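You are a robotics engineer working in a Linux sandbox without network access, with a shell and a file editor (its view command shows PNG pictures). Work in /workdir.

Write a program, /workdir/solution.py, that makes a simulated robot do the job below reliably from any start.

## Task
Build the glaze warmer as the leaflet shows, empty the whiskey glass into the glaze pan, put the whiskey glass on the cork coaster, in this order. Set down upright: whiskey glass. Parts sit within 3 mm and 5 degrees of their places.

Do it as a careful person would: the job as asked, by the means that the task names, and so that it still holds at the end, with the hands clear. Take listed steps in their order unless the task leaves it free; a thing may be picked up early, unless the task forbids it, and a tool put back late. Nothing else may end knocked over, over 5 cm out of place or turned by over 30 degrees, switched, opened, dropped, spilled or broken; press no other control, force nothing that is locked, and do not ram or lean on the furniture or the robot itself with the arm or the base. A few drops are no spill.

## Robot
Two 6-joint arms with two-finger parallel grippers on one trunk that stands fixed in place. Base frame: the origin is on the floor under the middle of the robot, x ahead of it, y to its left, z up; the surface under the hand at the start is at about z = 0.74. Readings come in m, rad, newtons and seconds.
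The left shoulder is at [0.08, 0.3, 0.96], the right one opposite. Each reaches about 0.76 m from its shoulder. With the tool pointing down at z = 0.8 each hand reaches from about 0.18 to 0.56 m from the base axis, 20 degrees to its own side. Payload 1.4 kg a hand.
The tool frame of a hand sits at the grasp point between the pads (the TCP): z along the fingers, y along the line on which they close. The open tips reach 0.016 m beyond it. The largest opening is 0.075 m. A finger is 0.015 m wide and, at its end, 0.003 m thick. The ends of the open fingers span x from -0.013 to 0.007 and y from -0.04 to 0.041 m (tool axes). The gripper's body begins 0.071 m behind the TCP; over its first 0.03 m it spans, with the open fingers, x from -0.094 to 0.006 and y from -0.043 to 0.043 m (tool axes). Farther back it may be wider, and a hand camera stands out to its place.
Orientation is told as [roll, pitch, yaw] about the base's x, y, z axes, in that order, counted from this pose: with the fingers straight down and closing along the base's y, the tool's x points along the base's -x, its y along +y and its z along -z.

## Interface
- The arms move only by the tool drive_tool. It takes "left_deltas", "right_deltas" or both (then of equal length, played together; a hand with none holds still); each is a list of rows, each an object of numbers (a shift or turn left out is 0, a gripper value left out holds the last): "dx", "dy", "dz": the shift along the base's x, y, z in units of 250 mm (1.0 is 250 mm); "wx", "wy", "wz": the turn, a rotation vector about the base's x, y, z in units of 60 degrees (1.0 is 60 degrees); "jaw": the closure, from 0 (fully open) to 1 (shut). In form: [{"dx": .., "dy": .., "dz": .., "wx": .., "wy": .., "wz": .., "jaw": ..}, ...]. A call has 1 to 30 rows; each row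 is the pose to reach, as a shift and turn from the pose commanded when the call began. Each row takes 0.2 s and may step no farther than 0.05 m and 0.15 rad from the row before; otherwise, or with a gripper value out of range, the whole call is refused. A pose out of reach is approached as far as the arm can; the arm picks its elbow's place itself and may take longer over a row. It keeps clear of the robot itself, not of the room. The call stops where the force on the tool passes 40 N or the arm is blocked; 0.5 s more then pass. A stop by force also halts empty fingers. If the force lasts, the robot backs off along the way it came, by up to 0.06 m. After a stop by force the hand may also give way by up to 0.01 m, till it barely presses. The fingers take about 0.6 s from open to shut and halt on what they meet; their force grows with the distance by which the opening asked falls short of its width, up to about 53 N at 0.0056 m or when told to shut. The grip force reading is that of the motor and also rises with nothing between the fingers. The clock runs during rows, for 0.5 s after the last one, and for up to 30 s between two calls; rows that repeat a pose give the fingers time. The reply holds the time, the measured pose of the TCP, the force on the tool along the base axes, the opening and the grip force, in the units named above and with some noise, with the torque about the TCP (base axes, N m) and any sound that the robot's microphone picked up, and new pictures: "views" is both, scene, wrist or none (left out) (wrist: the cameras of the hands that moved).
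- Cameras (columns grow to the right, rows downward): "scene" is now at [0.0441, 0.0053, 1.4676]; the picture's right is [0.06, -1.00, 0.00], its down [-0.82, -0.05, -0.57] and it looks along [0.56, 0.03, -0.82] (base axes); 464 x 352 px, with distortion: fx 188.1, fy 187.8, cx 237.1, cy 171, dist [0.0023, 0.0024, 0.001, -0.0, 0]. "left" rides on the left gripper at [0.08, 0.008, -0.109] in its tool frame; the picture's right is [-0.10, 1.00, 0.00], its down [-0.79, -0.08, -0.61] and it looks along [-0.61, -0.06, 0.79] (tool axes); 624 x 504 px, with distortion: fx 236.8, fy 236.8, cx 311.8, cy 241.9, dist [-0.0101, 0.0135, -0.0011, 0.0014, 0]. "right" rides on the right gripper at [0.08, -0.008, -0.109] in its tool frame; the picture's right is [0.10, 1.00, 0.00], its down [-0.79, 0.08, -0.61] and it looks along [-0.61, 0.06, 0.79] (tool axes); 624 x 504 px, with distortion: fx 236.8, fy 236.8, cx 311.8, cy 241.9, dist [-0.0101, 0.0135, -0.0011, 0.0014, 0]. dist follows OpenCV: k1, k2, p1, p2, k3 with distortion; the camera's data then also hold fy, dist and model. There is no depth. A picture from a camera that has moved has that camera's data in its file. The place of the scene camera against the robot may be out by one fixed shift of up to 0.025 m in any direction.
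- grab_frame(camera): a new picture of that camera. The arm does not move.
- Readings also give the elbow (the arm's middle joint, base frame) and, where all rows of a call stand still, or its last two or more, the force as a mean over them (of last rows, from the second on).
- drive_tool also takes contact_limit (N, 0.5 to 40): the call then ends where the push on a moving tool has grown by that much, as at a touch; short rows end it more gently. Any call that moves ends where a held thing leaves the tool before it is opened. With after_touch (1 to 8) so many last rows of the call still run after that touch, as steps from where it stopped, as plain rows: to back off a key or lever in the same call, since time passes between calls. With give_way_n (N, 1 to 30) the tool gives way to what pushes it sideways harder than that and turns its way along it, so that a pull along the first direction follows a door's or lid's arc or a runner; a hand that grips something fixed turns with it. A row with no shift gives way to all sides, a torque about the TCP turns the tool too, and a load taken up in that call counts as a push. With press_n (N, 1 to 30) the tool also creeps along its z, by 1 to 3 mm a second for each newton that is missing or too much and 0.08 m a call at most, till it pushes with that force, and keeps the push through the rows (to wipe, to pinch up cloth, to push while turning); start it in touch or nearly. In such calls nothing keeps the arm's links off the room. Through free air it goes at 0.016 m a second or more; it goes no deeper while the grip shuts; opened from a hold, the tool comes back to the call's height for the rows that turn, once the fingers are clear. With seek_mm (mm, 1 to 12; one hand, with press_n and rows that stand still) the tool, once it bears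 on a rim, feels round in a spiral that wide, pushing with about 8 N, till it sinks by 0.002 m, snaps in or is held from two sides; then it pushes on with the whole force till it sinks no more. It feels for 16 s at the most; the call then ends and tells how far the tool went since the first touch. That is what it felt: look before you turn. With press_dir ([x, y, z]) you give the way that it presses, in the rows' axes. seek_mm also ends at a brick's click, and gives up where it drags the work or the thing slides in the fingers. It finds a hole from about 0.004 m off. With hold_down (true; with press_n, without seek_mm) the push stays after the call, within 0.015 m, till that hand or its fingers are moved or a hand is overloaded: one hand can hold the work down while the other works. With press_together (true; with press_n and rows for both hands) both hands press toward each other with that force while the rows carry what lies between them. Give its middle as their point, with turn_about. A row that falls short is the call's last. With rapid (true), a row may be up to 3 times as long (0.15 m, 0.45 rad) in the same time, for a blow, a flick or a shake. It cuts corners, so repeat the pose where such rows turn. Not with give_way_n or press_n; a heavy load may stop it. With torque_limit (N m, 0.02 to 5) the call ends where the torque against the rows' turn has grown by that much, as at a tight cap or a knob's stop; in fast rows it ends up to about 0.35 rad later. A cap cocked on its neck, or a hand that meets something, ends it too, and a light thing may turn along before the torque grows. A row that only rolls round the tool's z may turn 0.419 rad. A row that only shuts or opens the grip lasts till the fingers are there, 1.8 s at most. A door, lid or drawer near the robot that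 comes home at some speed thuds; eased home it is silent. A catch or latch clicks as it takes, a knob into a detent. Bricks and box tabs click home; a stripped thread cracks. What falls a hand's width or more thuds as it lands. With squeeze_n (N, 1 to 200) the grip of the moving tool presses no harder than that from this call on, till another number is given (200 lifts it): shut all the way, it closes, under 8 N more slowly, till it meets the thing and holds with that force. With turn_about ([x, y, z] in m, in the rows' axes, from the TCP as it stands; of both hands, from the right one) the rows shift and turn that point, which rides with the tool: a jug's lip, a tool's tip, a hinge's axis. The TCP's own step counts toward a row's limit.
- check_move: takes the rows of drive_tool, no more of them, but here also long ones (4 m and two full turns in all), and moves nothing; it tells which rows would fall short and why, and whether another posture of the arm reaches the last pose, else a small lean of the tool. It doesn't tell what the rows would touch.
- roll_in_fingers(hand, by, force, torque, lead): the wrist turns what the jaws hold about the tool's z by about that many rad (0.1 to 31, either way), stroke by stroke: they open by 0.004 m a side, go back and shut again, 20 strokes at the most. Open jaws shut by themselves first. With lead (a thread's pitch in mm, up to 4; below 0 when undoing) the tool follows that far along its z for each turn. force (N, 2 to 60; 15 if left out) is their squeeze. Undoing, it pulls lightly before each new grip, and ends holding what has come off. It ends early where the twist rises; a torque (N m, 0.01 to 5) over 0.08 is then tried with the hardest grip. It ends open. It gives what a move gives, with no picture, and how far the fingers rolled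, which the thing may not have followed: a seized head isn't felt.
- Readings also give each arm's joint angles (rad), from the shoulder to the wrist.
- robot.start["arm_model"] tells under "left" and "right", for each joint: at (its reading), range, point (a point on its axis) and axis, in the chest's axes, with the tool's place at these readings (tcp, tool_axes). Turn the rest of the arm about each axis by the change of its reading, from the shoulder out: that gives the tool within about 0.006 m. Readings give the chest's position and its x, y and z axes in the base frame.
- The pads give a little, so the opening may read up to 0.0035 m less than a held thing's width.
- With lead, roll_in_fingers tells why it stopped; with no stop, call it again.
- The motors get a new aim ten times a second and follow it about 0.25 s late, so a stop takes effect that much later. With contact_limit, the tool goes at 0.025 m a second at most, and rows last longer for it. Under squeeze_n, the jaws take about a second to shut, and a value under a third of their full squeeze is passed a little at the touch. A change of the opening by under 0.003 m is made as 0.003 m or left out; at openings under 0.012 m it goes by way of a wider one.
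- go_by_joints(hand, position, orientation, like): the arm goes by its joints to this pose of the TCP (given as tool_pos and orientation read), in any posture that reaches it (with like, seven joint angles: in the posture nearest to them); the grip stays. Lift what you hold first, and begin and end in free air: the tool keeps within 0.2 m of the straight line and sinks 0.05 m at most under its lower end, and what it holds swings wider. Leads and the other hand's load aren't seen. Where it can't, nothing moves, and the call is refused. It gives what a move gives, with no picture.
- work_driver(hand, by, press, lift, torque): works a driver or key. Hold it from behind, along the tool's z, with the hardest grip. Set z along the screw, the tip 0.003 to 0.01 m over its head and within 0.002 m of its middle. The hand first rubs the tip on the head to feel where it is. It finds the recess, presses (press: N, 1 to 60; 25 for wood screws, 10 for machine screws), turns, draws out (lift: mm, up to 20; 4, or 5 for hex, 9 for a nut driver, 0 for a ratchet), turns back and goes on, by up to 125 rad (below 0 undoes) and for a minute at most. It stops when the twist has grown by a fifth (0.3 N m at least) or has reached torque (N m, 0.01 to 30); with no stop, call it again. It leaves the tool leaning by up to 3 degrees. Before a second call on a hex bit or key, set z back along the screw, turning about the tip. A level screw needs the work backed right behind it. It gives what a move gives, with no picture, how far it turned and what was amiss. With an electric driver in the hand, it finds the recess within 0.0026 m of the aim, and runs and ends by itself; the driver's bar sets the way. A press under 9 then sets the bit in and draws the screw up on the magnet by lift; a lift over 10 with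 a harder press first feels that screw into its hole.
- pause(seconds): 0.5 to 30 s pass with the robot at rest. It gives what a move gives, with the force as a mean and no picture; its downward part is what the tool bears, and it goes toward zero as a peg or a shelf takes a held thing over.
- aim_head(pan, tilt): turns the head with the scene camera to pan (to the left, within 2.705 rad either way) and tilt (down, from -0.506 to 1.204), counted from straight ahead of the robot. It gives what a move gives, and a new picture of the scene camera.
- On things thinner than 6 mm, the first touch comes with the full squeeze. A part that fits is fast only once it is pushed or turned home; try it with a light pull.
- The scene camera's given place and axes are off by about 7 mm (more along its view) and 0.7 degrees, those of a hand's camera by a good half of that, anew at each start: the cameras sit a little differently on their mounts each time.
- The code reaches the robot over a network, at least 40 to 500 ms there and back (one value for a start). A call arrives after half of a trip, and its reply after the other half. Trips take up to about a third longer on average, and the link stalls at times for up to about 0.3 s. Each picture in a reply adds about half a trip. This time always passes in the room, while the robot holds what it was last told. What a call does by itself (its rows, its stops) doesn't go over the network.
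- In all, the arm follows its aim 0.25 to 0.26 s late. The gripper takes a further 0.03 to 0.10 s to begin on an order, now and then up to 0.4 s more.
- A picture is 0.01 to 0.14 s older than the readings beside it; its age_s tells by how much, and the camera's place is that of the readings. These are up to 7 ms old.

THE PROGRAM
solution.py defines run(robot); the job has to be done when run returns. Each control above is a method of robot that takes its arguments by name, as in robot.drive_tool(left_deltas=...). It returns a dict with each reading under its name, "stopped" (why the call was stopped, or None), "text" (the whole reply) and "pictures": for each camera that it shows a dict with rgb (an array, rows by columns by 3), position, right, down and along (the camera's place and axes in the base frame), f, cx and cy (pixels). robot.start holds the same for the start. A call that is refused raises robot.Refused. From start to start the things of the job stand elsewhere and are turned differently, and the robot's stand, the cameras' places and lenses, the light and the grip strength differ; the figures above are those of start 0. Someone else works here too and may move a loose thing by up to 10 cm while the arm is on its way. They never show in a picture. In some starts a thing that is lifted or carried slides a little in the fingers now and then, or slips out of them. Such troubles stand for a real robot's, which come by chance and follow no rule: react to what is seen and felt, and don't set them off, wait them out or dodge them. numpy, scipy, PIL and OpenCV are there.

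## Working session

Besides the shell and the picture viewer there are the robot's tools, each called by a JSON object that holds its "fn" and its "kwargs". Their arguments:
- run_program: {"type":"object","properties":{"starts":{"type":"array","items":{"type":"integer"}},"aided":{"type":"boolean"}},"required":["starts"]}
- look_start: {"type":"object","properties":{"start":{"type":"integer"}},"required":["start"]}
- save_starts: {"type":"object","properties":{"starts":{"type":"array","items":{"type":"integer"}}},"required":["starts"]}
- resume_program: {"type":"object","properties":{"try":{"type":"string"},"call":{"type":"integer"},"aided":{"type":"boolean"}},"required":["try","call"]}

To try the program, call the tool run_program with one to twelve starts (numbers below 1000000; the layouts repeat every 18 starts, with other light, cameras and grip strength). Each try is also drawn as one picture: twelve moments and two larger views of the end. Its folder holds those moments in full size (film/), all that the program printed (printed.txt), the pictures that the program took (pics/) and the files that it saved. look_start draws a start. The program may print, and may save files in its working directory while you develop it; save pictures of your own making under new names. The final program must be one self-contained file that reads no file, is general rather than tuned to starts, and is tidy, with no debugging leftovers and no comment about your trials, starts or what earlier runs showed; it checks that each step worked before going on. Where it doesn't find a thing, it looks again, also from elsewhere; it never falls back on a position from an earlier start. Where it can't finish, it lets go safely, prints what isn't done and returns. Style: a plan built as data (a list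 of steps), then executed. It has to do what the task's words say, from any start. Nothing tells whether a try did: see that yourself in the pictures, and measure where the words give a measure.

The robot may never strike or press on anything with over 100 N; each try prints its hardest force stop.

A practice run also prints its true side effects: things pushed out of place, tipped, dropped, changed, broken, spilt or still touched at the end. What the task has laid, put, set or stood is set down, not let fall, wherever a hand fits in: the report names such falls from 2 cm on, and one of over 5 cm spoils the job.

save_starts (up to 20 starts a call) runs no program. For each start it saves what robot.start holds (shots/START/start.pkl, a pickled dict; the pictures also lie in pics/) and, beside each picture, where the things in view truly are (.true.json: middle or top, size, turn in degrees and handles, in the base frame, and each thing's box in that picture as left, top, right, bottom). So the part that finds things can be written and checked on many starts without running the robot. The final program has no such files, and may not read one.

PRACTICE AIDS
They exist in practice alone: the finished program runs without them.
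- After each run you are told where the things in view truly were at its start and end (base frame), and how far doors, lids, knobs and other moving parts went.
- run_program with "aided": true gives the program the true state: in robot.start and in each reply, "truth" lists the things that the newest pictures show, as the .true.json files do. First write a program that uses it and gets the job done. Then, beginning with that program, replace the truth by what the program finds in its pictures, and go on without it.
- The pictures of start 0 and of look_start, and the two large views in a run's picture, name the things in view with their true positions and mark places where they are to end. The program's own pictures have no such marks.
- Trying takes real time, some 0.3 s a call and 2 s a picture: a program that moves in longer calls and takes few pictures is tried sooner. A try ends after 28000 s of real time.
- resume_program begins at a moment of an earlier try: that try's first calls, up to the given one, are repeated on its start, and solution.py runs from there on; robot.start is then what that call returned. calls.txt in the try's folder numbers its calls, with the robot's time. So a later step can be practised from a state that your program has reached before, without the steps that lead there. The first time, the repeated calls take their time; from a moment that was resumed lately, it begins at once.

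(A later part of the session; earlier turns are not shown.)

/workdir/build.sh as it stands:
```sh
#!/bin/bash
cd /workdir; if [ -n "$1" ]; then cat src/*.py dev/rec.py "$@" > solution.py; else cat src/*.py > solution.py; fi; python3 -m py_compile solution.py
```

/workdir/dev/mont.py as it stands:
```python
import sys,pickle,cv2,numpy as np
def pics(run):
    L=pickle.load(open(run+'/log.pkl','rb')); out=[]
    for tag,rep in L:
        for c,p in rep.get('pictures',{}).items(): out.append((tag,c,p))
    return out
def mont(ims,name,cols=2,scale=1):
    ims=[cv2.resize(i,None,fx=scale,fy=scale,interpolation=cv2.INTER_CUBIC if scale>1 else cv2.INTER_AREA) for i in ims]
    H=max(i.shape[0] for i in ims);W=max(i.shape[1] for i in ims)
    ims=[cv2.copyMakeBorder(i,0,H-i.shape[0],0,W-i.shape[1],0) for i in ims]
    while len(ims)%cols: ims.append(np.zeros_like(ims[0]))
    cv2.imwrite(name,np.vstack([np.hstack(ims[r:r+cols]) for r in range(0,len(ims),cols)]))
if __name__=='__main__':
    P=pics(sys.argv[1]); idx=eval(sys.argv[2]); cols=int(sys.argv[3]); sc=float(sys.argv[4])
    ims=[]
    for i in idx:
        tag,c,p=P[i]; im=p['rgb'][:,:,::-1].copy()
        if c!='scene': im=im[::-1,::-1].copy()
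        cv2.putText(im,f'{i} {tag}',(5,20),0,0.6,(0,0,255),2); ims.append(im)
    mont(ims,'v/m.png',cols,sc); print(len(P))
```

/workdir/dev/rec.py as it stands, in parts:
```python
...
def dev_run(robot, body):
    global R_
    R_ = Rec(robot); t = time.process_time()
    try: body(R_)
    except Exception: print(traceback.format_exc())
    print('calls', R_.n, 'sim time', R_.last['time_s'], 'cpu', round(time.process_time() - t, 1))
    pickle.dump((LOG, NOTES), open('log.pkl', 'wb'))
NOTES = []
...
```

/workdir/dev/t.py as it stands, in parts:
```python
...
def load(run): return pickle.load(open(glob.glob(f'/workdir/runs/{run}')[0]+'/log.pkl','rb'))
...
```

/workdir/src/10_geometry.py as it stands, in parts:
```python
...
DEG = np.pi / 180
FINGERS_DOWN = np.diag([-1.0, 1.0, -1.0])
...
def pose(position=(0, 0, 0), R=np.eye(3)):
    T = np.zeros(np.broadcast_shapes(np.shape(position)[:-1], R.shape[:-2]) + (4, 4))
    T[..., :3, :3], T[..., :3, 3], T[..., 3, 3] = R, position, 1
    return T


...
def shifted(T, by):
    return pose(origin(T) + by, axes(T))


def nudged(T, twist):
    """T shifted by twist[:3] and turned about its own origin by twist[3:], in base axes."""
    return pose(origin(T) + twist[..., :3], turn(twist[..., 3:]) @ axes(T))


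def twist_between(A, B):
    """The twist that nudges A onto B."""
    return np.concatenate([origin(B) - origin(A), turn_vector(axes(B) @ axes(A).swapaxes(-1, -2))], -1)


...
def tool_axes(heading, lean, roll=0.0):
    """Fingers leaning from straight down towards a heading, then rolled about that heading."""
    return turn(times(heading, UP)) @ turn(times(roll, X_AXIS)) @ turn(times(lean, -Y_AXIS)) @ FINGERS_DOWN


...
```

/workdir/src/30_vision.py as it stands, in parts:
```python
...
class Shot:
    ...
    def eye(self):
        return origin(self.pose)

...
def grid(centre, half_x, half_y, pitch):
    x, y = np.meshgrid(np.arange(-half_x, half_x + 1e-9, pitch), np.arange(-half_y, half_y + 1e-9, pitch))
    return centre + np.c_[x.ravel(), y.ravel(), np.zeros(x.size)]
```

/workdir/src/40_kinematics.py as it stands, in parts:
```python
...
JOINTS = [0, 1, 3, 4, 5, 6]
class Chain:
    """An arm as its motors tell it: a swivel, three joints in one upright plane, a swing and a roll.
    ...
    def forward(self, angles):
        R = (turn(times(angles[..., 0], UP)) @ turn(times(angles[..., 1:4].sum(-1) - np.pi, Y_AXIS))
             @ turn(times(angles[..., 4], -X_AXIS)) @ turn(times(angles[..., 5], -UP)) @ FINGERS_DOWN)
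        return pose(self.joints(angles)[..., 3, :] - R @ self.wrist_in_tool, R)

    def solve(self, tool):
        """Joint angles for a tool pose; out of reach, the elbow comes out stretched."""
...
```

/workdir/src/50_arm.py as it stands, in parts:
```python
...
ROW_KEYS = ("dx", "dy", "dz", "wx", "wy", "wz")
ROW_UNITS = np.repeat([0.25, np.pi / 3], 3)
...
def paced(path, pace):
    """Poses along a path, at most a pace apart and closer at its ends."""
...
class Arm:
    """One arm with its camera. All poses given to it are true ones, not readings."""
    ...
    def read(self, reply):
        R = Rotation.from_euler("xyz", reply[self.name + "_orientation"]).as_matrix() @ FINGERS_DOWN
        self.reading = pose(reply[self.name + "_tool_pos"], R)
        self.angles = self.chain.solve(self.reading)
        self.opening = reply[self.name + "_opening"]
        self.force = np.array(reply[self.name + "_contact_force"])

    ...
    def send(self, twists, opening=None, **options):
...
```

View /workdir/v/m.png

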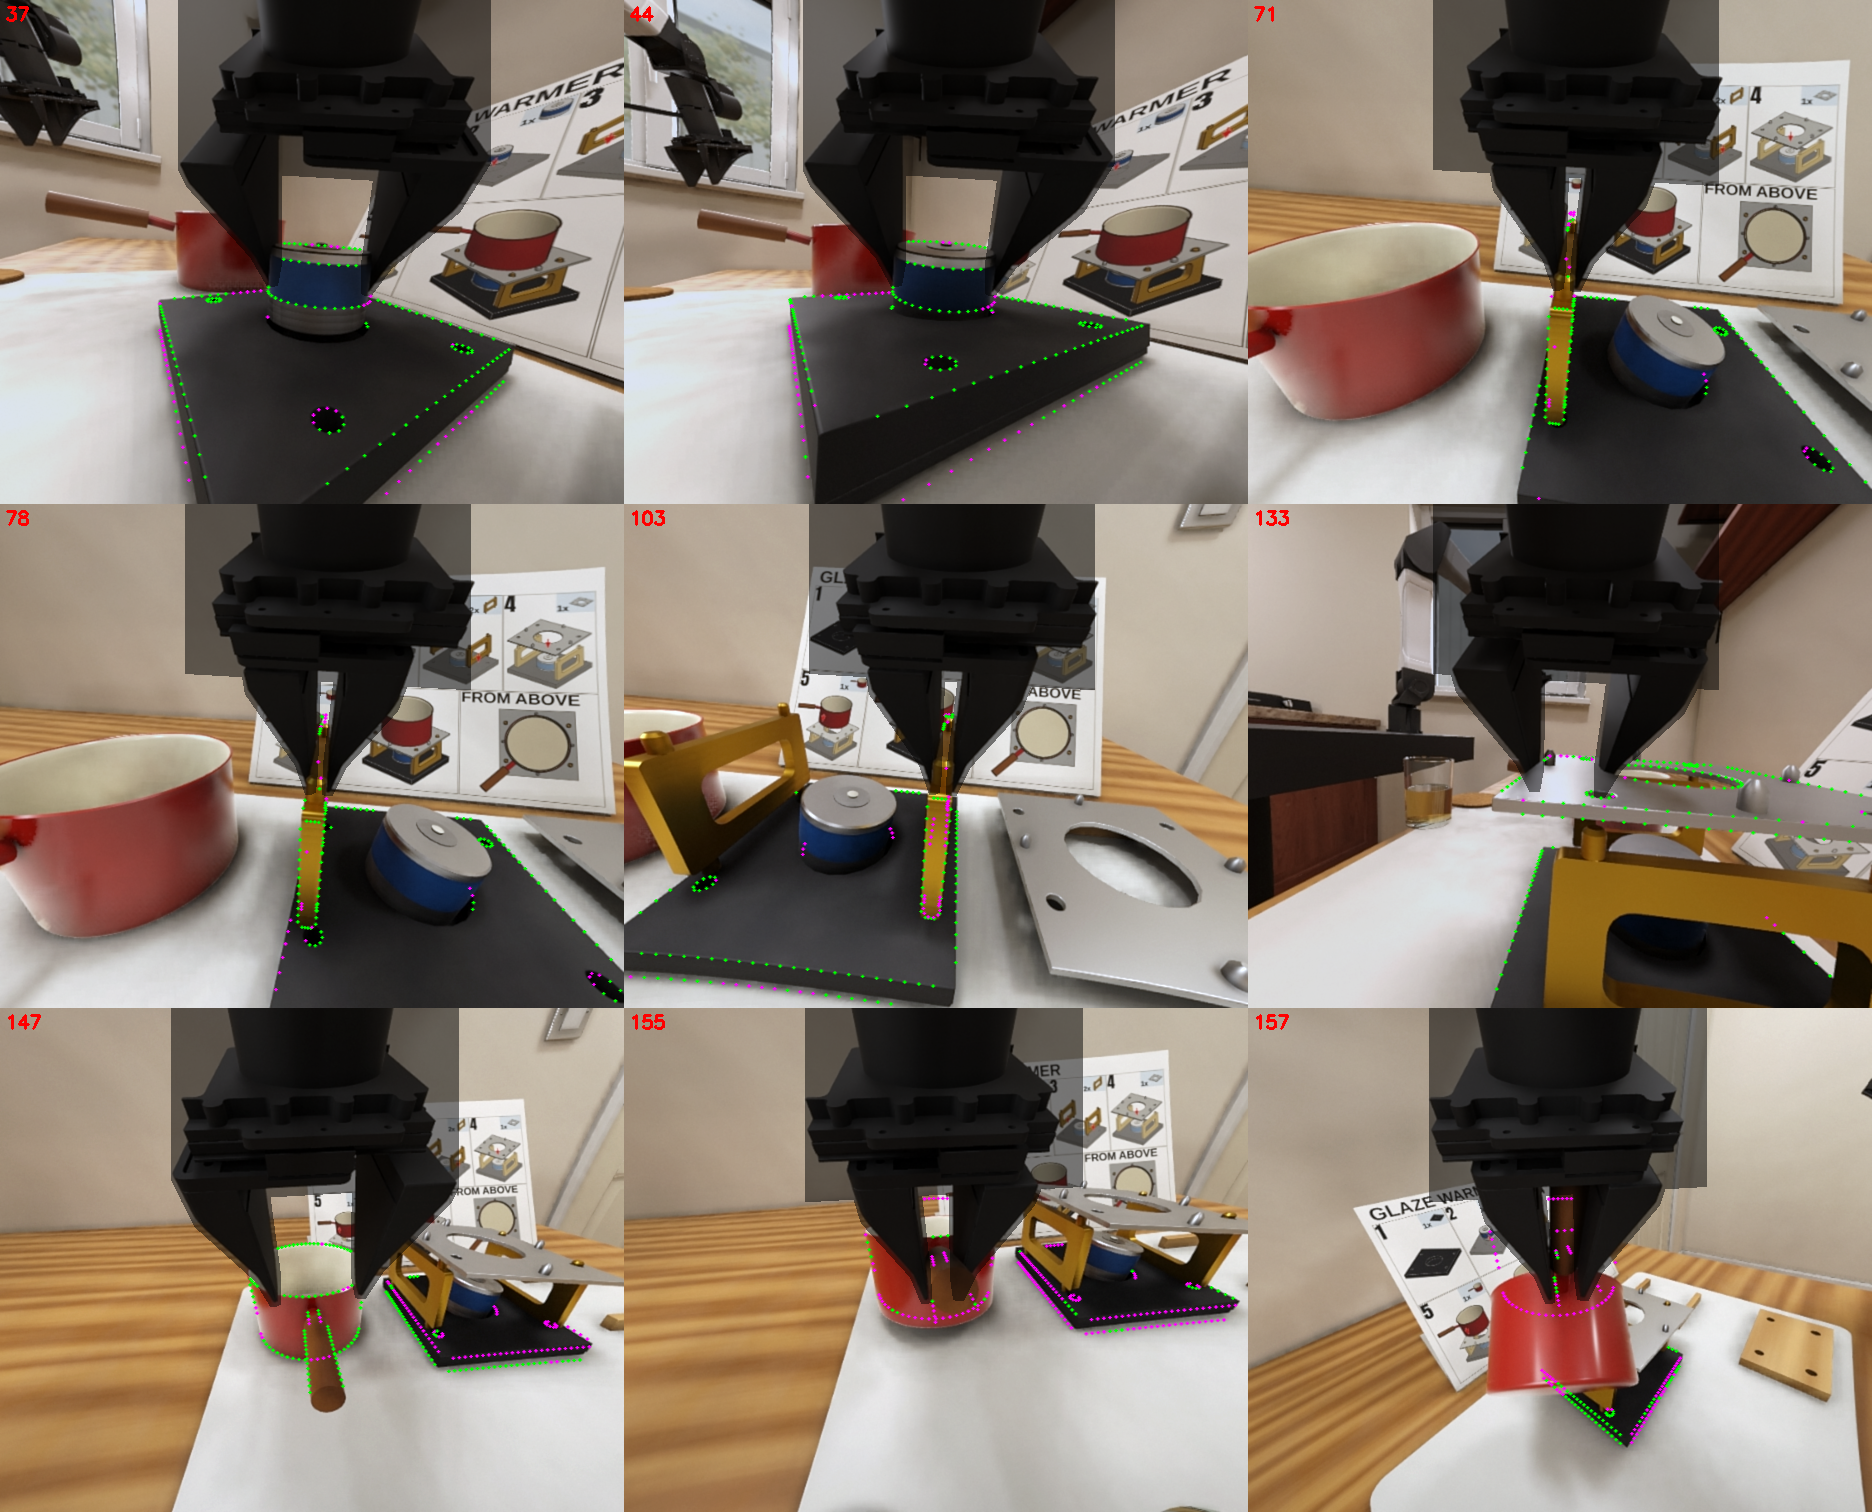

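```bash
cd /workdir && export OMP_NUM_THREADS=1 OPENBLAS_NUM_THREADS=1 && cat > dev/f1.py <<'EOF'
exec(open('/workdir/dev/t.py').read())
def series(run,name):
    L,N=load(run);st=L[0][2];ch=Chain(st['arm_model'][name],np.array(st['chest position']))
    def rd(r): return pose(r[name+'_tool_pos'],Rotation.from_euler('xyz',r[name+'_orientation']).as_matrix()@FINGERS_DOWN)
    cmd=rd(st);out=[]
    for i,(n,k,r) in enumerate(L):
        if n!='drive_tool' or name+'_deltas' not in k: continue
        rows=np.array([[row.get(x,0) for x in ROW_KEYS] for row in k[name+'_deltas']])*ROW_UNITS
        path=nudged(cmd,rows);cmd=path[-1];flag=''
        if r['stopped'] or 'press_n' in k: cmd=rd(r);flag='*'
        out.append((i,ch.solve(cmd),ch.solve(rd(r)),np.array(r[name+'_joint angles'])[JOINTS],cmd,rd(r),flag,len(rows),r['time_s'],ch.solve(path),np.array(r[name+'_contact_force'])))
    return out,ch
if __name__=='__main__':
    S,ch=series(sys.argv[1],sys.argv[2]);a,b=int(sys.argv[3]),int(sys.argv[4])
    f=lambda v:' '.join('%6.1f'%x for x in v*1e3)
    for p,s in zip(S,S[1:]):
        if a<=s[0]<=b: print('%3d%1s n%2d dc'%(s[0],s[6],s[7]),f(np.clip(s[1]-p[1],-.999,.999)),'| dq',f(np.clip(s[2]-p[2],-.999,.999)),'| c-q',f(s[1]-s[2]),'|',s[10])
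EOF
python3 dev/f1.py 009_start4 right 8 110
```

```text
 11  n11 dc  923.7  565.8 -606.1  390.0   56.1  603.5 | dq  915.2  554.6 -584.1  368.3   53.8  591.7 | c-q    2.9   11.0  -16.9   14.6   -2.7    5.1 | [-0.2 -1.9  0.5]
 12  n 1 dc    0.0    0.0    0.0    0.0    0.0    0.0 | dq    0.1   -0.4   -0.2    0.6   -0.0   -0.9 | c-q    2.8   11.4  -16.7   14.0   -2.7    6.0 | [-0.7 -0.2  0.1]
 13  n19 dc -150.0  -34.3   59.1   -3.0 -234.5 -999.0 | dq -142.9  -25.5   42.3    7.4 -235.3 -999.0 | c-q   -4.2    2.6    0.0    3.6   -1.8   -4.1 | [ 3.2 -1.   0.3]
 14  n 1 dc    0.0    0.0    0.0    0.0    0.0    0.0 | dq   -0.7    1.5   -0.4    1.6    0.2    0.6 | c-q   -3.5    1.1    0.4    2.0   -2.0   -4.7 | [-0.3  0.8 -0.3]
 15  n12 dc  868.8 -457.3  999.0 -999.0   64.8  999.0 | dq  857.1 -445.4  999.0 -999.0   53.3  999.0 | c-q    8.2  -10.8    8.7   -4.1    9.4    5.1 | [1.1 0.2 1. ]
 16  n 2 dc    0.0    0.0    0.0    0.0    0.0    0.0 | dq    1.1    0.8    0.4   -1.3    0.7    0.8 | c-q    7.1  -11.6    8.4   -2.8    8.7    4.3 | [ 0.7 -0.4 -0.4]
 17  n 1 dc    0.0    0.0    0.0    0.0    0.0    0.0 | dq    0.0    0.0    0.0    0.0    0.0    0.0 | c-q    7.1  -11.6    8.4   -2.8    8.7    4.3 | [ 0.  -0.9 -0.8]
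 18  n 5 dc   23.8  198.6   58.1 -274.2   15.6   19.7 | dq   27.7  183.3   60.7 -267.1   20.0   13.7 | c-q    3.2    3.8    5.8   -9.9    4.3   10.2 | [ 0.5 -1.1  0.6]
 19  n 1 dc   -4.6   13.8   -3.5   -4.3   -4.9    5.4 | dq   -0.6   15.1    0.3   -8.3    1.2   14.5 | c-q   -0.9    2.5    1.9   -5.9   -1.8    1.1 | [-0.5 -0.9 -0.1]
 20  n 1 dc   -4.1   -1.3   -3.8    4.1   -6.1   -9.2 | dq   -5.4    0.4   -1.2    2.1   -7.3   -7.5 | c-q    0.4    0.8   -0.7   -3.8   -0.7   -0.6 | [-0.4 -0.4 -1.2]
 21  n 1 dc    1.2   -1.7   -2.6    2.1    1.2   -1.8 | dq    1.2    0.5   -6.2    3.2    2.5    1.2 | c-q    0.4   -1.4    3.0   -4.9   -1.9   -3.6 | [-0.3 -0.7  0.7]
 22  n 1 dc    0.0   -2.2    3.7   -1.1   -1.3   -3.1 | dq    0.3   -0.9    0.4    0.9   -2.7   -4.8 | c-q    0.2   -2.7    6.2   -6.9   -0.5   -1.8 | [ 0.5  0.5 -1.4]
 23  n 2 dc    0.0    0.0    0.0    0.0    0.0    0.0 | dq    1.2   -1.0    2.0    0.5    2.7   -0.8 | c-q   -1.1   -1.7    4.2   -7.4   -3.2   -1.0 | [-0.8  0.9  0.1]
 24  n 8 dc   -0.5 -183.1  -39.4  223.1   -0.4   -0.4 | dq   -1.3 -171.0  -30.3  222.3   -3.0   -3.0 | c-q   -0.3  -13.8   -5.0   -6.7   -0.6    1.6 | [-0.5 -0.3 -1.4]
 25  n 1 dc    0.0    0.0    0.0    0.0    0.0    0.0 | dq    0.0    0.0    0.0    0.0    0.0    0.0 | c-q   -0.3  -13.8   -5.0   -6.7   -0.6    1.6 | [ 0.2  1.  -0.9]
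 26  n16 dc -410.7  444.0 -719.6  318.1 -162.7 -172.8 | dq -407.2  427.0 -721.2  324.9 -153.3 -170.5 | c-q   -3.7    3.2   -3.4  -13.5  -10.0   -0.7 | [ 0.5  0.1 -0.6]
 27  n 1 dc    0.0    0.0    0.0    0.0    0.0    0.0 | dq    0.0    0.0    0.0    0.0    0.0    0.0 | c-q   -3.7    3.2   -3.4  -13.5  -10.0   -0.7 | [ 0.1 -0.7 -1.2]
 28  n 6 dc  -12.9   54.9   34.8 -103.8  -15.7   -6.8 | dq  -14.1   59.0   25.3  -94.1  -18.4   -3.9 | c-q   -2.6   -0.9    6.1  -23.2   -7.3   -3.6 | [ 0.7  0.6 -0.4]
 29  n 1 dc    1.6   -4.2   10.7  -10.7    3.0   -3.0 | dq    0.9   -0.5   10.6  -14.3   -0.8   -2.9 | c-q   -1.9   -4.6    6.2  -19.5   -3.5   -3.7 | [ 0.6 -0.1 -1.4]
 30  n 1 dc    0.9   -3.8    0.4    3.4    3.9   -0.0 | dq   -1.8    0.3    6.5   -3.2   -0.7   -1.1 | c-q    0.8   -8.7    0.1  -13.0    1.2   -2.6 | [-0.7  0.3 -0.1]
 31  n 1 dc    2.8   -4.0   -6.0    6.4    4.8    1.1 | dq    1.4    0.1   -1.0    0.4    1.5   -0.3 | c-q    2.2  -12.7   -4.9   -7.0    4.5   -1.3 | [ 0.4  0.2 -0.8]
 32  n 1 dc    0.0    0.0    0.0    0.0    0.0    0.0 | dq    0.0    0.0    0.0    0.0    0.0    0.0 | c-q    2.2  -12.7   -4.9   -7.0    4.5   -1.3 | [-0.1  0.6 -0.9]
 33  n 1 dc    4.9   14.8    0.2  -24.0    4.7    2.7 | dq    3.9    1.4   -1.1  -18.2    5.3   -1.0 | c-q    3.2    0.7   -3.6  -12.8    4.0    2.4 | [ 0.6  0.4 -1. ]
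 34  n 1 dc    1.1   13.3    1.4   -5.9   -0.4    4.0 | dq   -0.8   13.9    0.7   -5.7    3.4    4.0 | c-q    5.2    0.1   -2.9  -13.0    0.1    2.4 | [ 0.   0.1 -0.5]
 35  n 1 dc    2.1   -0.4    0.9   -0.5   -3.7    0.1 | dq    5.7   -0.9    1.9   -1.9    2.5    2.9 | c-q    1.6    0.6   -3.9  -11.6   -6.1   -0.3 | [-0.2 -0.9 -1.5]
 36  n 1 dc   -3.5    0.5   -0.8    1.2   -6.2   -2.7 | dq   -1.0    1.6   -0.4    6.0   -4.2   -1.7 | c-q   -0.9   -0.5   -4.3  -16.4   -8.1   -1.3 | [-1.1 -1.1 -0.6]
 37  n 1 dc    0.0    0.0    0.0    0.0    0.0    0.0 | dq   -0.6   -0.2   -0.8    1.1   -0.4   -0.5 | c-q   -0.2   -0.3   -3.5  -17.5   -7.7   -0.8 | [-1.2  0.2 -1.5]
 38  n 1 dc    1.8   -0.3    0.8   -9.9    1.1    1.5 | dq   -1.3    0.8   -1.7  -12.4   -6.4   -1.9 | c-q    2.8   -1.4   -1.0  -15.0   -0.2    2.6 | [ 0.4  0.3 -1. ]
 39  n 1 dc    3.1   -1.3    2.8    2.5    7.5    3.4 | dq    3.8   -0.6    1.0    3.0    8.8    2.8 | c-q    2.2   -2.1    0.8  -15.5   -1.6    3.2 | [ 0.6  0.1 -1.2]
 40  n 1 dc   -0.6   -0.6    1.9   -0.7   -1.3    0.8 | dq    0.6    1.0   -1.9    3.2   -0.3   -1.8 | c-q    1.0   -3.7    4.5  -19.4   -2.6    5.8 | [ 0.  -0.5 -1.7]
 41  n 1 dc   -1.2   -1.5    3.8   -4.0   -1.0    2.6 | dq   -4.0   -1.4    3.5   -4.6   -2.3    4.3 | c-q    3.9   -3.8    4.7  -18.8   -1.2    4.0 | [ 1.   0.6 -1.2]
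 42  n 8 dc    3.0   39.2    9.0  -47.4    1.4   -1.7 | dq    5.2   10.6    7.4  -25.2    1.5    6.0 | c-q    1.7   24.8    6.3  -41.0   -1.4   -3.6 | [-2.9 -2.   5.1]
 43* n 3 dc  -62.6   -9.7   66.0  -97.2 -144.9  -17.9 | dq  -60.9   15.2   72.3 -138.2 -146.3  -21.5 | c-q    0.0    0.0    0.0    0.0    0.0    0.0 | [-3.2 -2.8  6.5]
 44  n 1 dc    0.0    0.0    0.0    0.0    0.0    0.0 | dq   -1.5    0.5   -1.3    2.1   -2.9   -1.5 | c-q    1.5   -0.5    1.3   -2.1    2.9    1.5 | [-3.7 -2.1  8.5]
 45  n 2 dc    0.0    0.0    0.0    0.0    0.0    0.0 | dq    0.2   11.7    6.1   -3.4   51.2  -27.0 | c-q    1.2  -12.2   -4.8    1.2  -48.3   28.5 | [-0.3  0.   2.5]
 46  n 9 dc   -0.4 -131.4  -36.5  168.1   -0.3   -0.3 | dq    0.5 -108.0  -17.9  173.5   12.0   -0.8 | c-q    0.4  -35.6  -23.4   -4.1  -60.6   29.0 | [-1.  -0.4 -1.1]
 47  n 1 dc    0.0    0.0    0.0    0.0    0.0    0.0 | dq   -2.4    0.7    0.6   -0.0   -2.8   -1.5 | c-q    2.8  -36.3  -24.0   -4.1  -57.7   30.5 | [-0.5  0.6  0.2]
 48  n12 dc -346.5 -314.2   -4.7  999.0 -100.7 -999.0 | dq -352.0 -383.7   83.2  999.0  -91.4 -999.0 | c-q    8.2   33.1 -111.9  135.0  -67.0  -18.9 | [1.2 0.  0. ]
 49  n 2 dc    0.0    0.0    0.0    0.0    0.0    0.0 | dq    0.9    4.9    5.0   -4.1    0.1   -6.3 | c-q    7.3   28.2 -116.9  139.1  -67.1  -12.6 | [0.5 0.4 0.3]
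 50  n 1 dc    0.0    0.0    0.0    0.0    0.0    0.0 | dq    0.0    0.0    0.0    0.0    0.0    0.0 | c-q    7.3   28.2 -116.9  139.1  -67.1  -12.6 | [-1.   0.3  0.3]
 51  n 5 dc    6.5   98.5  131.4 -220.7    1.9   13.4 | dq   -2.5  113.0  115.2 -222.1    0.2    7.0 | c-q   16.3   13.7 -100.6  140.5  -65.4   -6.2 | [-0.5  1.   0.8]
 52  n 1 dc    8.8    6.1    1.1   -3.7    2.0    5.6 | dq   11.9   13.3    3.3   -6.6    7.0   13.5 | c-q   13.2    6.5 -102.8  143.3  -70.4  -14.0 | [ 0.5 -0.2  0.1]
 53  n 1 dc   -2.6   -5.8   -3.6    3.7   -4.2   -8.3 | dq   -0.7    0.2   -3.5    4.1    1.1   -8.8 | c-q   11.2    0.5 -102.9  142.9  -75.7  -13.5 | [-1.4 -0.9  0.2]
 54  n 1 dc   -2.1   -6.7    0.7   -1.1   -5.7    0.7 | dq   -0.7   -1.0   -0.9    1.2   -6.0    1.4 | c-q    9.8   -5.3 -101.3  140.5  -75.4  -14.2 | [-0.7 -0.2  0.6]
 55  n 1 dc   -1.5   -6.1    1.4   -1.8    0.3   -0.6 | dq   -0.9   -9.9    0.7   -3.5   -0.1    1.0 | c-q    9.2   -1.4 -100.5  142.1  -75.0  -15.9 | [0.6 0.6 0.2]
 56  n 2 dc    0.0    0.0    0.0    0.0    0.0    0.0 | dq   -2.5    1.3   -0.2    3.8   -4.9   -2.9 | c-q   11.7   -2.7 -100.3  138.3  -70.1  -13.0 | [-1.4  0.2  0.9]
 57  n 8 dc   -0.3  -72.6  -85.4  158.2    0.0   -0.4 | dq    0.1  -79.6  -61.6  154.9    0.1   -1.4 | c-q   11.3    4.3 -124.1  141.5  -70.2  -12.0 | [-0.2  0.5 -2.5]
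 58  n 1 dc    0.0    0.0    0.0    0.0    0.0    0.0 | dq    0.0    1.1   -0.5   -0.6   -0.0    0.0 | c-q   11.3    3.3 -123.7  142.2  -70.2  -12.0 | [-0.6  0.6 -3.5]
 59  n24 dc  545.4  263.8 -586.4 -330.4  720.3  999.0 | dq  538.8  310.5 -677.0 -152.1  660.4  999.0 | c-q   17.9  -43.4  -33.1  -36.1  -10.3    8.3 | [-1.7 -1.3 -3.1]
 60  n 8 dc  112.4  258.0 -186.7    4.7  211.9  334.7 | dq  106.1  273.6 -232.1   41.1  178.5  346.5 | c-q   24.3  -59.0   12.4  -72.5   23.1   -3.5 | [-0.5  0.3 -2.3]
 61  n 1 dc    0.0    0.0    0.0    0.0    0.0    0.0 | dq    0.0   -0.1   -0.2    0.3    0.0    0.0 | c-q   24.3  -59.0   12.6  -72.8   23.1   -3.5 | [-0.2  0.4 -2.3]
 62  n 5 dc   -7.2    4.1   63.7 -103.2  -25.3   10.6 | dq   -3.5    9.5   67.9 -104.3  -18.0    9.7 | c-q   20.6  -64.3    8.5  -71.7   15.7   -2.5 | [-0.3 -0.5 -2.9]
 63  n 1 dc   -4.2   -3.0   -9.7    3.8   -9.6   -1.3 | dq   -1.1   -1.1   -3.3    0.8   -5.6    1.4 | c-q   17.5  -66.2    2.2  -68.7   11.7   -5.3 | [ 0.3  0.3 -2.4]
 64  n 1 dc   -3.1   -2.5   -5.5    2.6   -4.4   -3.4 | dq   -3.6    0.5   -6.9    5.4   -1.6   -3.4 | c-q   18.0  -69.2    3.6  -71.5    8.8   -5.3 | [ 0.3  0.  -3.3]
 65  n 1 dc    0.5   -3.4    2.3   -3.3   -2.5   -0.3 | dq   -0.6   -1.3    1.9   -1.4   -6.9    1.0 | c-q   19.1  -71.3    4.0  -73.5   13.3   -6.5 | [ 0.5 -0.4 -3. ]
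 66  n 1 dc    0.0    0.0    0.0    0.0    0.0    0.0 | dq   -0.3   -0.1   -0.5    0.6   -0.1   -0.3 | c-q   19.4  -71.1    4.6  -74.1   13.4   -6.2 | [ 0.4 -0.5 -2.8]
 67  n 4 dc  -12.2   44.9  -64.8   54.7  -27.6   -0.7 | dq   -9.4   34.7  -67.4   49.6  -21.4   -3.3 | c-q   16.6  -60.9    7.1  -69.0    7.2   -3.6 | [ 0.  -0.8 -3.5]
 68  n 1 dc   -2.5   11.6    1.0    4.7   -5.6   -0.7 | dq   -3.0    5.5    0.5    3.0   -7.0   -0.1 | c-q   17.1  -54.8    7.6  -67.3    8.5   -4.2 | [-0.6  0.4 -2.1]
 69  n 1 dc    0.5    7.5   -0.7    1.4    1.4   -1.6 | dq    0.8    5.2   -2.0   -1.5    0.7   -2.4 | c-q   16.9  -52.5    8.9  -64.4    9.2   -3.4 | [-1.4 -1.7 -0.7]
 70  n 1 dc   -0.1    2.8    0.7    3.0    1.0    1.0 | dq   -1.0   -0.3   -0.2   -0.2   -1.2   -2.8 | c-q   17.8  -49.4    9.8  -61.1   11.4    0.4 | [-1.2  0.2 -0.7]
 71  n 1 dc    0.0    0.0    0.0    0.0    0.0    0.0 | dq    0.0   -0.1   -0.2    0.3    0.0    0.0 | c-q   17.8  -49.3   10.0  -61.5   11.4    0.4 | [-0.7 -0.5 -1.3]
 72  n 1 dc   -1.6    7.4   -4.9    7.7   -2.9    3.2 | dq   -1.0    5.7  -10.3    8.9   -0.8    3.8 | c-q   17.1  -47.6   15.5  -62.7    9.3   -0.2 | [-1.5 -0.3  0.1]
 73  n 1 dc   -0.7    2.0    5.4   -1.4   -2.5   -0.9 | dq    0.2    3.0   -6.0   -1.1    1.3   -0.9 | c-q   16.2  -48.6   26.8  -63.0    5.5   -0.2 | [0.5 0.8 2.5]
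 74  n 1 dc   -0.8   -1.1   11.3   -0.2   -3.8    0.2 | dq   -0.4    0.6    0.7    0.3   -1.2    0.1 | c-q   15.8  -50.4   37.4  -63.5    2.9   -0.1 | [-1.1  0.4  2.7]
 75  n 1 dc   -0.4   -1.5   10.5   -0.7   -2.6   -0.1 | dq    0.4   -7.8   18.7  -17.3    1.5    0.4 | c-q   15.1  -44.1   29.1  -46.9   -1.2   -0.6 | [-2.2 -1.   0.2]
 76  n 8 dc   -0.6   22.1   20.9  -28.3   -4.2   -0.3 | dq   -1.1    1.2    8.0  -26.1   -1.8   -4.7 | c-q   15.5  -23.2   41.9  -49.2   -3.5    3.8 | [-2.5 -0.5  4.7]
 77* n 3 dc  -13.7   -3.4    8.9   -3.3   -3.7  -22.2 | dq    1.8  -26.6   50.9  -52.4   -7.2  -18.4 | c-q    0.0    0.0    0.0    0.0    0.0    0.0 | [ 1.5 -0.1  4.9]
 78  n 1 dc    0.0    0.0    0.0    0.0    0.0    0.0 | dq    1.6   -0.7    2.8   -1.8    0.7    1.5 | c-q   -1.6    0.7   -2.8    1.8   -0.7   -1.5 | [ 0.4 -0.4  3.8]
 79  n 2 dc    0.0    0.0    0.0    0.0    0.0    0.0 | dq   -0.0   18.5    0.7   20.8   -1.5    0.5 | c-q   -1.6  -17.8   -3.5  -19.1    0.8   -2.0 | [0.3 0.1 0.1]
 80  n 9 dc   -0.5  -46.3 -120.5  166.6   -0.2   -0.5 | dq   -0.6  -43.5  -65.8  151.3   -7.5   -3.3 | c-q   -1.6  -20.6  -58.2   -3.8    8.1    0.8 | [ 1.   0.1 -0.5]
 81  n 1 dc    0.0    0.0    0.0    0.0    0.0    0.0 | dq    0.0    0.1    0.2   -0.3    0.0    0.0 | c-q   -1.6  -20.7  -58.5   -3.4    8.1    0.8 | [-0.3 -0.1 -0.9]
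 82  n17 dc -635.0 -714.4  962.9  280.1 -830.6 -999.0 | dq -621.9 -791.8  999.0  147.8 -751.4 -999.0 | c-q  -14.8   56.7 -139.8  128.9  -71.2  -13.5 | [1.  0.  0.4]
 83  n 2 dc    0.0    0.0    0.0    0.0    0.0    0.0 | dq    0.4   -0.4    0.5   -0.2   -0.0    0.4 | c-q  -15.1   57.1 -140.2  129.1  -71.1  -14.0 | [-0.8 -0.4  0.3]
 84  n 1 dc    0.0    0.0    0.0    0.0    0.0    0.0 | dq    0.0    0.0    0.0    0.0    0.0    0.0 | c-q  -15.1   57.1 -140.2  129.1  -71.1  -14.0 | [ 0.2 -0.2  0.8]
 85  n 5 dc   -5.7  104.1  151.5 -253.8   -2.6   -2.2 | dq    1.6  126.1  149.1 -277.2   -0.0    0.7 | c-q  -22.4   35.2 -137.8  152.4  -73.7  -16.8 | [ 0.3  0.4 -0.8]
 86  n 1 dc   -7.0    5.0   -8.9    7.6   -2.7   -3.1 | dq   -5.9   14.8  -12.7   13.9   -2.7  -11.1 | c-q  -23.5   25.4 -133.9  146.2  -73.7   -8.8 | [0.4 0.  0.4]
 87  n 1 dc   -1.8  -10.0    4.0   -6.8   -0.6    7.7 | dq   -3.4   -5.8    1.1   -4.6   -2.3   10.3 | c-q  -21.9   21.3 -131.0  143.9  -72.1  -11.4 | [ 1.6 -0.4  0. ]
 88  n 2 dc    0.0    0.0    0.0    0.0    0.0    0.0 | dq   -2.2   -2.4    1.8   -2.6   -2.0    1.5 | c-q  -19.7   23.7 -132.8  146.6  -70.1  -12.9 | [ 0.6 -0.8 -0.8]
 89  n 8 dc   -0.5  -82.0  -89.0  171.2    0.0   -0.7 | dq   -0.3  -94.3  -61.7  168.9    1.0    3.9 | c-q  -20.0   36.0 -160.1  148.9  -71.0  -17.4 | [ 0.2 -0.1 -4.2]
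 90  n 1 dc    0.0    0.0    0.0    0.0    0.0    0.0 | dq    0.0    0.4   -0.4    0.0   -0.0    0.0 | c-q  -20.0   35.7 -159.7  148.9  -71.0  -17.4 | [ 0.4 -0.1 -3.2]
 91  n24 dc  397.0  303.9 -495.2 -458.7  693.3  999.0 | dq  381.9  358.5 -585.0 -284.8  629.6  999.0 | c-q   -4.8  -18.9  -69.9  -25.0   -7.2   15.8 | [-2.5 -0.7 -3.6]
 92  n 5 dc   45.4  139.9  -89.9  -20.0  121.3  183.6 | dq   39.2  155.5 -115.2  -11.6  106.8  191.6 | c-q    1.4  -34.5  -44.6  -33.4    7.2    7.8 | [-2.8 -0.3 -2.4]
 93  n 1 dc    0.0    0.0    0.0    0.0    0.0    0.0 | dq    1.8   -1.8    1.8   -2.0    0.6   -0.5 | c-q   -0.4  -32.7  -46.4  -31.4    6.7    8.4 | [-0.7 -0.4 -2.4]
 94  n 5 dc   -5.4   12.0   65.1 -112.7  -14.2    7.1 | dq   -1.6   15.8   53.9  -98.1   -7.9   10.6 | c-q   -4.3  -36.5  -35.3  -46.0    0.3    4.9 | [ 0.1  0.1 -2.9]
 95  n 1 dc   -4.2   -0.4    4.8  -11.9   -7.7   -4.3 | dq   -1.3    1.7    5.7  -10.7   -5.4   -4.4 | c-q   -7.2  -38.6  -36.2  -47.2   -2.0    5.0 | [-2.7 -2.2 -2.6]
 96  n 1 dc   -2.6   -1.8   -1.4   -1.2   -1.7   -0.3 | dq   -4.6   -1.8    6.2   -8.5   -5.2   -3.0 | c-q   -5.2  -38.5  -43.9  -39.8    1.5    7.7 | [-0.7 -1.  -2.5]
 97  n 1 dc    1.9    0.1   -7.7    7.2    3.9    2.1 | dq    0.3   -0.6   -0.9    3.3    2.1    1.5 | c-q   -3.6  -37.9  -50.7  -36.0    3.3    8.3 | [ 0.  -0.1 -3.1]
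 98  n 1 dc    0.0    0.0    0.0    0.0    0.0    0.0 | dq    0.0    0.0    0.0    0.0    0.0    0.0 | c-q   -3.6  -37.9  -50.7  -36.0    3.3    8.3 | [ 0.5 -0.5 -2.9]
 99  n 1 dc   -3.2   16.9   -2.1  -13.3   -2.8   -1.5 | dq   -1.5   12.4   -9.0   -5.2   -1.8   -0.8 | c-q   -5.3  -33.5  -43.7  -44.1    2.3    7.7 | [-0.5  0.6 -2.4]
100  n 1 dc   -1.5    4.8    6.1   -7.6   -0.9   -0.8 | dq   -1.2    1.5    6.3  -15.5   -0.1   -0.8 | c-q   -5.6  -30.2  -44.0  -36.3    1.5    7.7 | [ 0.9 -0.2 -2.6]
101  n 1 dc   -0.2    3.4   -0.8    8.3   -0.6    0.1 | dq    0.3    2.7    4.1    2.4    1.2    0.3 | c-q   -6.1  -29.5  -48.8  -30.4   -0.3    7.5 | [-0.4  0.  -3.3]
102  n 1 dc   -0.3    1.9   -5.4    5.4   -1.8    0.1 | dq   -2.7    6.4   -7.0    6.8   -6.8    0.5 | c-q   -3.7  -34.0  -47.2  -31.8    4.7    7.0 | [-2.4 -0.8 -2.4]
103  n 1 dc    0.0    0.0    0.0    0.0    0.0    0.0 | dq   -0.3    0.9   -2.4    1.4   -0.2   -0.3 | c-q   -3.4  -34.9  -44.8  -33.2    4.8    7.3 | [ 0.8  0.  -2.8]
104  n 1 dc   -1.2   12.9  -31.3   36.7   -3.7   -1.7 | dq   -1.2   14.2  -32.7   38.7   -3.9   -1.6 | c-q   -3.4  -36.2  -43.4  -35.2    5.1    7.3 | [-1.7 -1.1 -2.8]
105  n 7 dc    0.4   19.9   28.5  -50.4    0.5   -0.1 | dq   -1.7   18.4   12.2  -41.1    1.2   -2.5 | c-q   -1.3  -34.7  -27.1  -44.5    4.5    9.7 | [ 0.3  1.4 -0.6]
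106* n 3 dc   -3.6   50.9   -4.3   77.4   -6.6    0.7 | dq   -4.8   16.2  -31.4   32.9   -2.1   10.4 | c-q    0.0    0.0    0.0    0.0    0.0    0.0 | [-7.7 -0.7  8.9]
107  n 1 dc    0.0    0.0    0.0    0.0    0.0    0.0 | dq    0.0    0.0    0.0    0.0    0.0    0.0 | c-q    0.0    0.0    0.0    0.0    0.0    0.0 | [-7.5 -0.5  8.9]
108  n 2 dc    0.0    0.0    0.0    0.0    0.0    0.0 | dq   -7.0    5.5    3.8  -72.0    3.5   -0.2 | c-q    7.0   -5.5   -3.8   72.0   -3.5    0.2 | [-0.3 -0.2  0.5]
109  n 9 dc   -0.6  -73.7  -92.7  166.1   -0.2   -0.5 | dq   -6.6  -45.8  -76.9  142.3   -0.0   -3.3 | c-q   13.0  -33.4  -19.5   95.9   -3.7    3.0 | [ 0.6  0.4 -0.4]
110  n 1 dc    0.0    0.0    0.0    0.0    0.0    0.0 | dq    0.4    0.1   -0.7    0.6    0.2    0.4 | c-q   12.6  -33.5  -18.9   95.3   -3.9    2.6 | [ 0.3 -0.2  0.6]
```

```bash
cd /workdir && export OMP_NUM_THREADS=1 OPENBLAS_NUM_THREADS=1 && sed -n 25,48p runs/009_start4/calls.txt | cut -c1-200; python3 - <<'EOF'
import pickle,numpy as np
L,N=pickle.load(open('runs/009_start4/log.pkl','rb'))
for i in range(27,45): print(i,L[i][2]['time_s'],L[i][2]['right_joint angles'],L[i][2]['right_tool_pos'],L[i][2]['right_orientation'],L[i][2]['right_wrist_torque'])
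print(L[43][2]['text']); print(L[77][2]['text'][-600:]); print(L[77][2]['time_s']-L[76][2]['time_s'], L[106][2]['time_s']-L[105][2]['time_s'], L[139][2]['time_s']-L[138][2]['time_s'])
for i in (150,154,155,156,157): print(i,L[i][2]['left_contact_force'],L[i][2]['left_wrist_torque'])
EOF
cat > dev/x3.py <<'EOF'

def body(robot):
    arm = Arm(robot, 'right'); rng = np.random.default_rng(1)
    cmd = [arm.reading]
    def go(poses):
        poses = np.array(poses); arm.send(twist_between(cmd[0], poses)); cmd[0] = poses[-1]
    home = pose((0.47, -0.12, 0.93), tool_axes(0, 30 * DEG))
    go(paced(np.array([cmd[0], home]), 0.03)); q0 = arm.chain.solve(home)
    NOTES.append(('A', R_.n))
    for j in range(6):
        for k in list(range(1, 9)) + list(range(7, -9, -1)) + list(range(-7, 1)):
            go([arm.chain.forward(q0 + np.eye(6)[j] * 0.003 * k)])
    NOTES.append(('B', R_.n))
    for k in range(10): go([home])
    NOTES.append(('C', R_.n))
    for k in range(12):
        go([shifted(home, rng.normal(0, 0.01, 3))]); go([home])
    NOTES.append(('D', R_.n))
    for k in range(12):
        go([shifted(home, rng.normal(0, 0.01, 3))])
        amp = np.repeat([1, -.8, .65, -.5, .4, -.3, .2, -.1, 0], 2)
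        go(arm.chain.forward(q0 + amp[:, None] * np.array([.008, .016, -.014, .014, .014, .012])))
    NOTES.append(('E', R_.n))
    for k in range(12):
        go([shifted(home, rng.normal(0, 0.01, 3))])
        go(arm.chain.forward(q0 + np.linspace(1, 0, 10)[:, None] * np.array([.015, -.03, -.025, .025, .025, .025])))
    NOTES.append(('F', R_.n))
def run(robot): dev_run(robot, body)
EOF
./build.sh dev/x3.py
```

```text
25 63.7 s drive_tool
26 67.8 s drive_tool
27 68.7 s drive_tool
28 70.8 s drive_tool
29 71.7 s drive_tool
30 72.5 s drive_tool
31 73.4 s drive_tool
32 74.3 s drive_tool
33 75.4 s drive_tool
34 76.3 s drive_tool
35 77.1 s drive_tool
36 78.0 s drive_tool
37 78.9 s drive_tool
38 80.0 s drive_tool
39 80.9 s drive_tool
40 81.8 s drive_tool
41 82.6 s drive_tool
42 84.9 s drive_tool
43 102.0 s drive_tool
44 102.8 s drive_tool
45 104.3 s drive_tool
46 106.8 s drive_tool
47 107.7 s drive_tool
48 111.1 s drive_tool
27 68.7 [0.389, 0.557, 0.0, 1.864, -0.007, 1.251, -0.342] [0.5011, -0.0778, 0.8351] [-0.002, -0.782, 0.854] [-0.02, 0.01, -0.04]
28 70.8 [0.375, 0.616, 0.0, 1.89, -0.101, 1.232, -0.346] [0.5047, -0.0808, 0.8114] [0.005, -0.797, 0.85] [0.0, -0.02, -0.02]
29 71.7 [0.375, 0.616, 0.0, 1.901, -0.115, 1.232, -0.349] [0.5037, -0.0807, 0.8101] [0.0, -0.801, 0.857] [-0.05, 0.01, 0.0]
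30 72.5 [0.374, 0.616, 0.0, 1.906, -0.117, 1.23, -0.349] [0.5024, -0.0821, 0.8083] [0.002, -0.798, 0.855] [0.01, -0.03, 0.02]
31 73.4 [0.377, 0.616, 0.0, 1.906, -0.117, 1.234, -0.349] [0.5025, -0.0816, 0.8085] [0.0, -0.798, 0.857] [0.03, 0.03, 0.03]
32 74.3 [0.375, 0.616, 0.0, 1.906, -0.117, 1.234, -0.349] [0.5025, -0.0816, 0.8085] [0.0, -0.798, 0.857] [-0.01, -0.02, 0.0]
33 75.4 [0.38, 0.618, 0.0, 1.904, -0.136, 1.239, -0.349] [0.5057, -0.0792, 0.8104] [-0.018, -0.812, 0.871] [0.0, 0.01, 0.02]
34 76.3 [0.379, 0.632, 0.0, 1.906, -0.141, 1.243, -0.347] [0.5049, -0.0804, 0.8042] [-0.011, -0.803, 0.86] [-0.02, 0.02, -0.04]
35 77.1 [0.384, 0.63, 0.0, 1.906, -0.143, 1.243, -0.344] [0.5036, -0.0782, 0.8042] [-0.011, -0.803, 0.862] [-0.01, 0.0, 0.01]
36 78.0 [0.382, 0.634, 0.0, 1.904, -0.136, 1.237, -0.347] [0.5023, -0.0786, 0.8029] [-0.004, -0.798, 0.86] [0.0, -0.02, -0.03]
37 78.9 [0.382, 0.634, 0.0, 1.904, -0.136, 1.237, -0.347] [0.5025, -0.0788, 0.8031] [-0.004, -0.798, 0.86] [0.01, -0.02, -0.01]
38 80.0 [0.382, 0.634, 0.0, 1.906, -0.15, 1.234, -0.347] [0.5051, -0.0774, 0.8051] [-0.009, -0.812, 0.868] [-0.02, 0.0, 0.0]
39 80.9 [0.386, 0.632, 0.0, 1.904, -0.145, 1.241, -0.346] [0.5041, -0.0772, 0.8044] [-0.012, -0.806, 0.866] [0.03, -0.04, 0.04]
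40 81.8 [0.386, 0.634, 0.0, 1.904, -0.145, 1.241, -0.346] [0.5039, -0.077, 0.8041] [-0.012, -0.804, 0.868] [-0.02, 0.02, -0.01]
41 82.6 [0.382, 0.632, 0.0, 1.906, -0.145, 1.241, -0.342] [0.5043, -0.0784, 0.8043] [-0.007, -0.807, 0.859] [0.0, -0.01, 0.02]
42 84.9 [0.387, 0.642, 0.0, 1.915, -0.173, 1.241, -0.337] [0.5037, -0.0759, 0.8002] [-0.007, -0.813, 0.859] [-0.06, 0.01, -0.06]
43 102.0 [0.326, 0.658, 0.0, 1.986, -0.311, 1.093, -0.358] [0.5023, -0.0845, 0.7944] [0.07, -0.908, 0.857] [0.16, 0.16, -0.01]
44 102.8 [0.325, 0.658, 0.0, 1.986, -0.311, 1.093, -0.36] [0.5024, -0.0848, 0.7944] [0.072, -0.908, 0.857] [0.17, 0.19, 0.04]
time_s: 102.0
left_tool_pos: [0.271, 0.5388, 0.9663]
left_orientation: [-0.003, -0.342, 0.691]
left_contact_force: [0.6, 0.8, -0.1]
left_mean force: [0.12, 0.04, -0.05]
left_wrist_torque: [-0.02, -0.02, 0.0]
left_opening: 0.075
left_grasp_force: 0.0
left_joint angles: [-0.857, 0.031, 0.0, 1.845, 0.929, 1.511, -0.157]
left_elbow: [0.0779, 0.321, 1.2239]
right_tool_pos: [0.5023, -0.0845, 0.7944]
right_orientation: [0.07, -0.908, 0.857]
right_contact_force: [-3.2, -2.8, 6.5]
right_mean force: [-5.12, -1.32, 7.62]
right_wrist_torque: [0.16, 0.16, -0.01]
right_opening: 0.0549
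right_grasp_force: 31.2
right_joint angles: [0.326, 0.658, 0.0, 1.986, -0.311, 1.093, -0.358]
right_elbow: [0.2319, -0.2419, 1.169]
right joints allow a turn about the tool's z of: [2.443, -1.571]
the right tool went since the first touch: [-0.0026, -0.0051, -0.0047]
chest position: [-0.0003, -0.0001, 0.9599]
chest axes: [[1.0, 0.0, 0.0002], [0.0, 1.0, 0.0], [-0.0002, 0.0, 1.0]]
head pan, tilt: [0.002, 1.047]
 -0.0168, 0.8356]
right_orientation: [0.035, -0.529, 0.004]
right_contact_force: [1.5, -0.1, 4.9]
right_mean force: [-0.04, -0.67, 5.94]
right_wrist_torque: [-0.05, 0.25, -0.02]
right_opening: 0.0077
right_grasp_force: 54.1
right_joint angles: [0.599, 0.833, 0.0, 1.26, 0.579, 1.827, 0.525]
right_elbow: [0.238, -0.1778, 1.1381]
right joints allow a turn about the tool's z of: [1.571, -2.618]
the right tool went since the first touch: [0.0002, -0.0003, 0.0005]
chest position: [-0.0001, -0.0001, 0.9599]
chest axes: [[1.0, 0.0, 0.0], [0.0, 1.0, 0.0], [0.0, 0.0, 1.0]]
head pan, tilt: [0.002, 1.047]
16.899999999999977 17.200000000000017 16.899999999999977
150 [-2.4, 1.3, -0.7] [-0.03, -0.03, 0.02]
154 [-0.3, -0.7, -4.1] [0.02, 0.16, 0.03]
155 [-0.6, -0.5, -3.8] [-0.01, 0.15, 0.06]
156 [-1.4, 5.9, 11.2] [0.03, -0.27, 0.13]
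157 [-1.7, 6.0, 7.2] [0.11, -0.18, 0.19]
```

{"fn": "run_program", "kwargs": {"starts": [4], "aided": true}}

```text
start 4: the program ran to its end; ended at 302 s after 275 calls; force stops 0; side effects: none; picture: runs/010_start4/film.png
truly, at the start (base frame, m): fuel can middle [0.291, -0.041, 0.772], turned 88.0 degrees; side frame middle [0.308, -0.265, 0.797], turned 0.0 degrees; side frame middle [0.356, -0.265, 0.797], turned 0.0 degrees; top plate middle [0.512, -0.27, 0.774], turned -90.0 degrees; glaze pan middle [0.468, 0.1, 0.794], turned -180.0 degrees; whiskey glass middle [0.275, 0.059, 0.792], turned -56.0 degrees; cork coaster middle [0.287, 0.166, 0.755], turned -3.0 degrees; white prep board middle [0.442, -0.085, 0.754], turned -90.0 degrees; warmer base middle [0.502, -0.085, 0.76], turned -90.0 degrees; glaze warmer leaflet middle [0.748, -0.128, 0.873], turned -91.0 degrees
truly, at the end (base frame, m): fuel can middle [0.291, -0.041, 0.772], turned 88.0 degrees; side frame middle [0.308, -0.265, 0.797], turned 0.0 degrees; side frame middle [0.356, -0.265, 0.797], turned 0.0 degrees; top plate middle [0.512, -0.27, 0.774], turned -90.0 degrees; glaze pan middle [0.468, 0.1, 0.794], turned -180.0 degrees; whiskey glass middle [0.275, 0.059, 0.792], turned -56.0 degrees; cork coaster middle [0.287, 0.166, 0.755], turned -3.0 degrees; warmer base middle [0.502, -0.085, 0.76], turned -90.0 degrees; white prep board middle [0.442, -0.085, 0.754], turned -90.0 degrees; glaze warmer leaflet middle [0.748, -0.128, 0.873], turned -91.0 degrees
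calls 275 sim time 301.6 cpu 0.7
```

```bash
cd /workdir && export OMP_NUM_THREADS=1 OPENBLAS_NUM_THREADS=1 && cat > dev/f2.py <<'EOF'
exec(open('/workdir/dev/f1.py').read().split("if __name__")[0])
import matplotlib; matplotlib.use('Agg'); import matplotlib.pyplot as plt
S,ch=series('010_start4','right');L,N=load('010_start4');M=dict(N);S={s[0]:s for s in S}
fig,ax=plt.subplots(2,3,figsize=(15,9));q0=S[M['A']][1];r0=S[M['A']]
for j in range(6):
    ss=[S[M['A']+1+32*j+k] for k in range(32)];a=ax.flat[j]
    c=np.array([s[1]-q0 for s in ss])*1e3;q=np.array([s[2]-q0 for s in ss])*1e3;raw=np.array([s[3]-r0[3]+r0[2]-q0 for s in ss])*1e3
    a.plot(c[:,j],q[:,j],'.-');a.plot(c[:,j],raw[:,j],'x');a.plot([-24,24],[-24,24],'k:');a.grid()
    for o in range(6):
        if o!=j: a.plot(c[:,j],q[:,o],lw=.4)
plt.tight_layout();plt.savefig('/workdir/v/m.png',dpi=90)
for a,b,st in (('B','C',1),('C','D',2),('D','E',2),('E','F',2)):
    ss=[S[i] for i in range(M[a]+st,M[b]+1,st)];e=np.array([twist_between(s[4],s[5]) for s in ss]);q=np.array([s[2]-s[1] for s in ss])
    print(a,'mean',e.mean(0)*1e3,'sd',e.std(0)*1e3,'\n   q mean',q.mean(0)*1e3,'sd',q.std(0)*1e3)
EOF
python3 dev/f2.py
```

```text
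Traceback (most recent call last):
  File "/workdir/dev/f2.py", line 2, in <module>
    import matplotlib; matplotlib.use('Agg'); import matplotlib.pyplot as plt
    ^^^^^^^^^^^^^^^^^
ModuleNotFoundError: No module named 'matplotlib'
```

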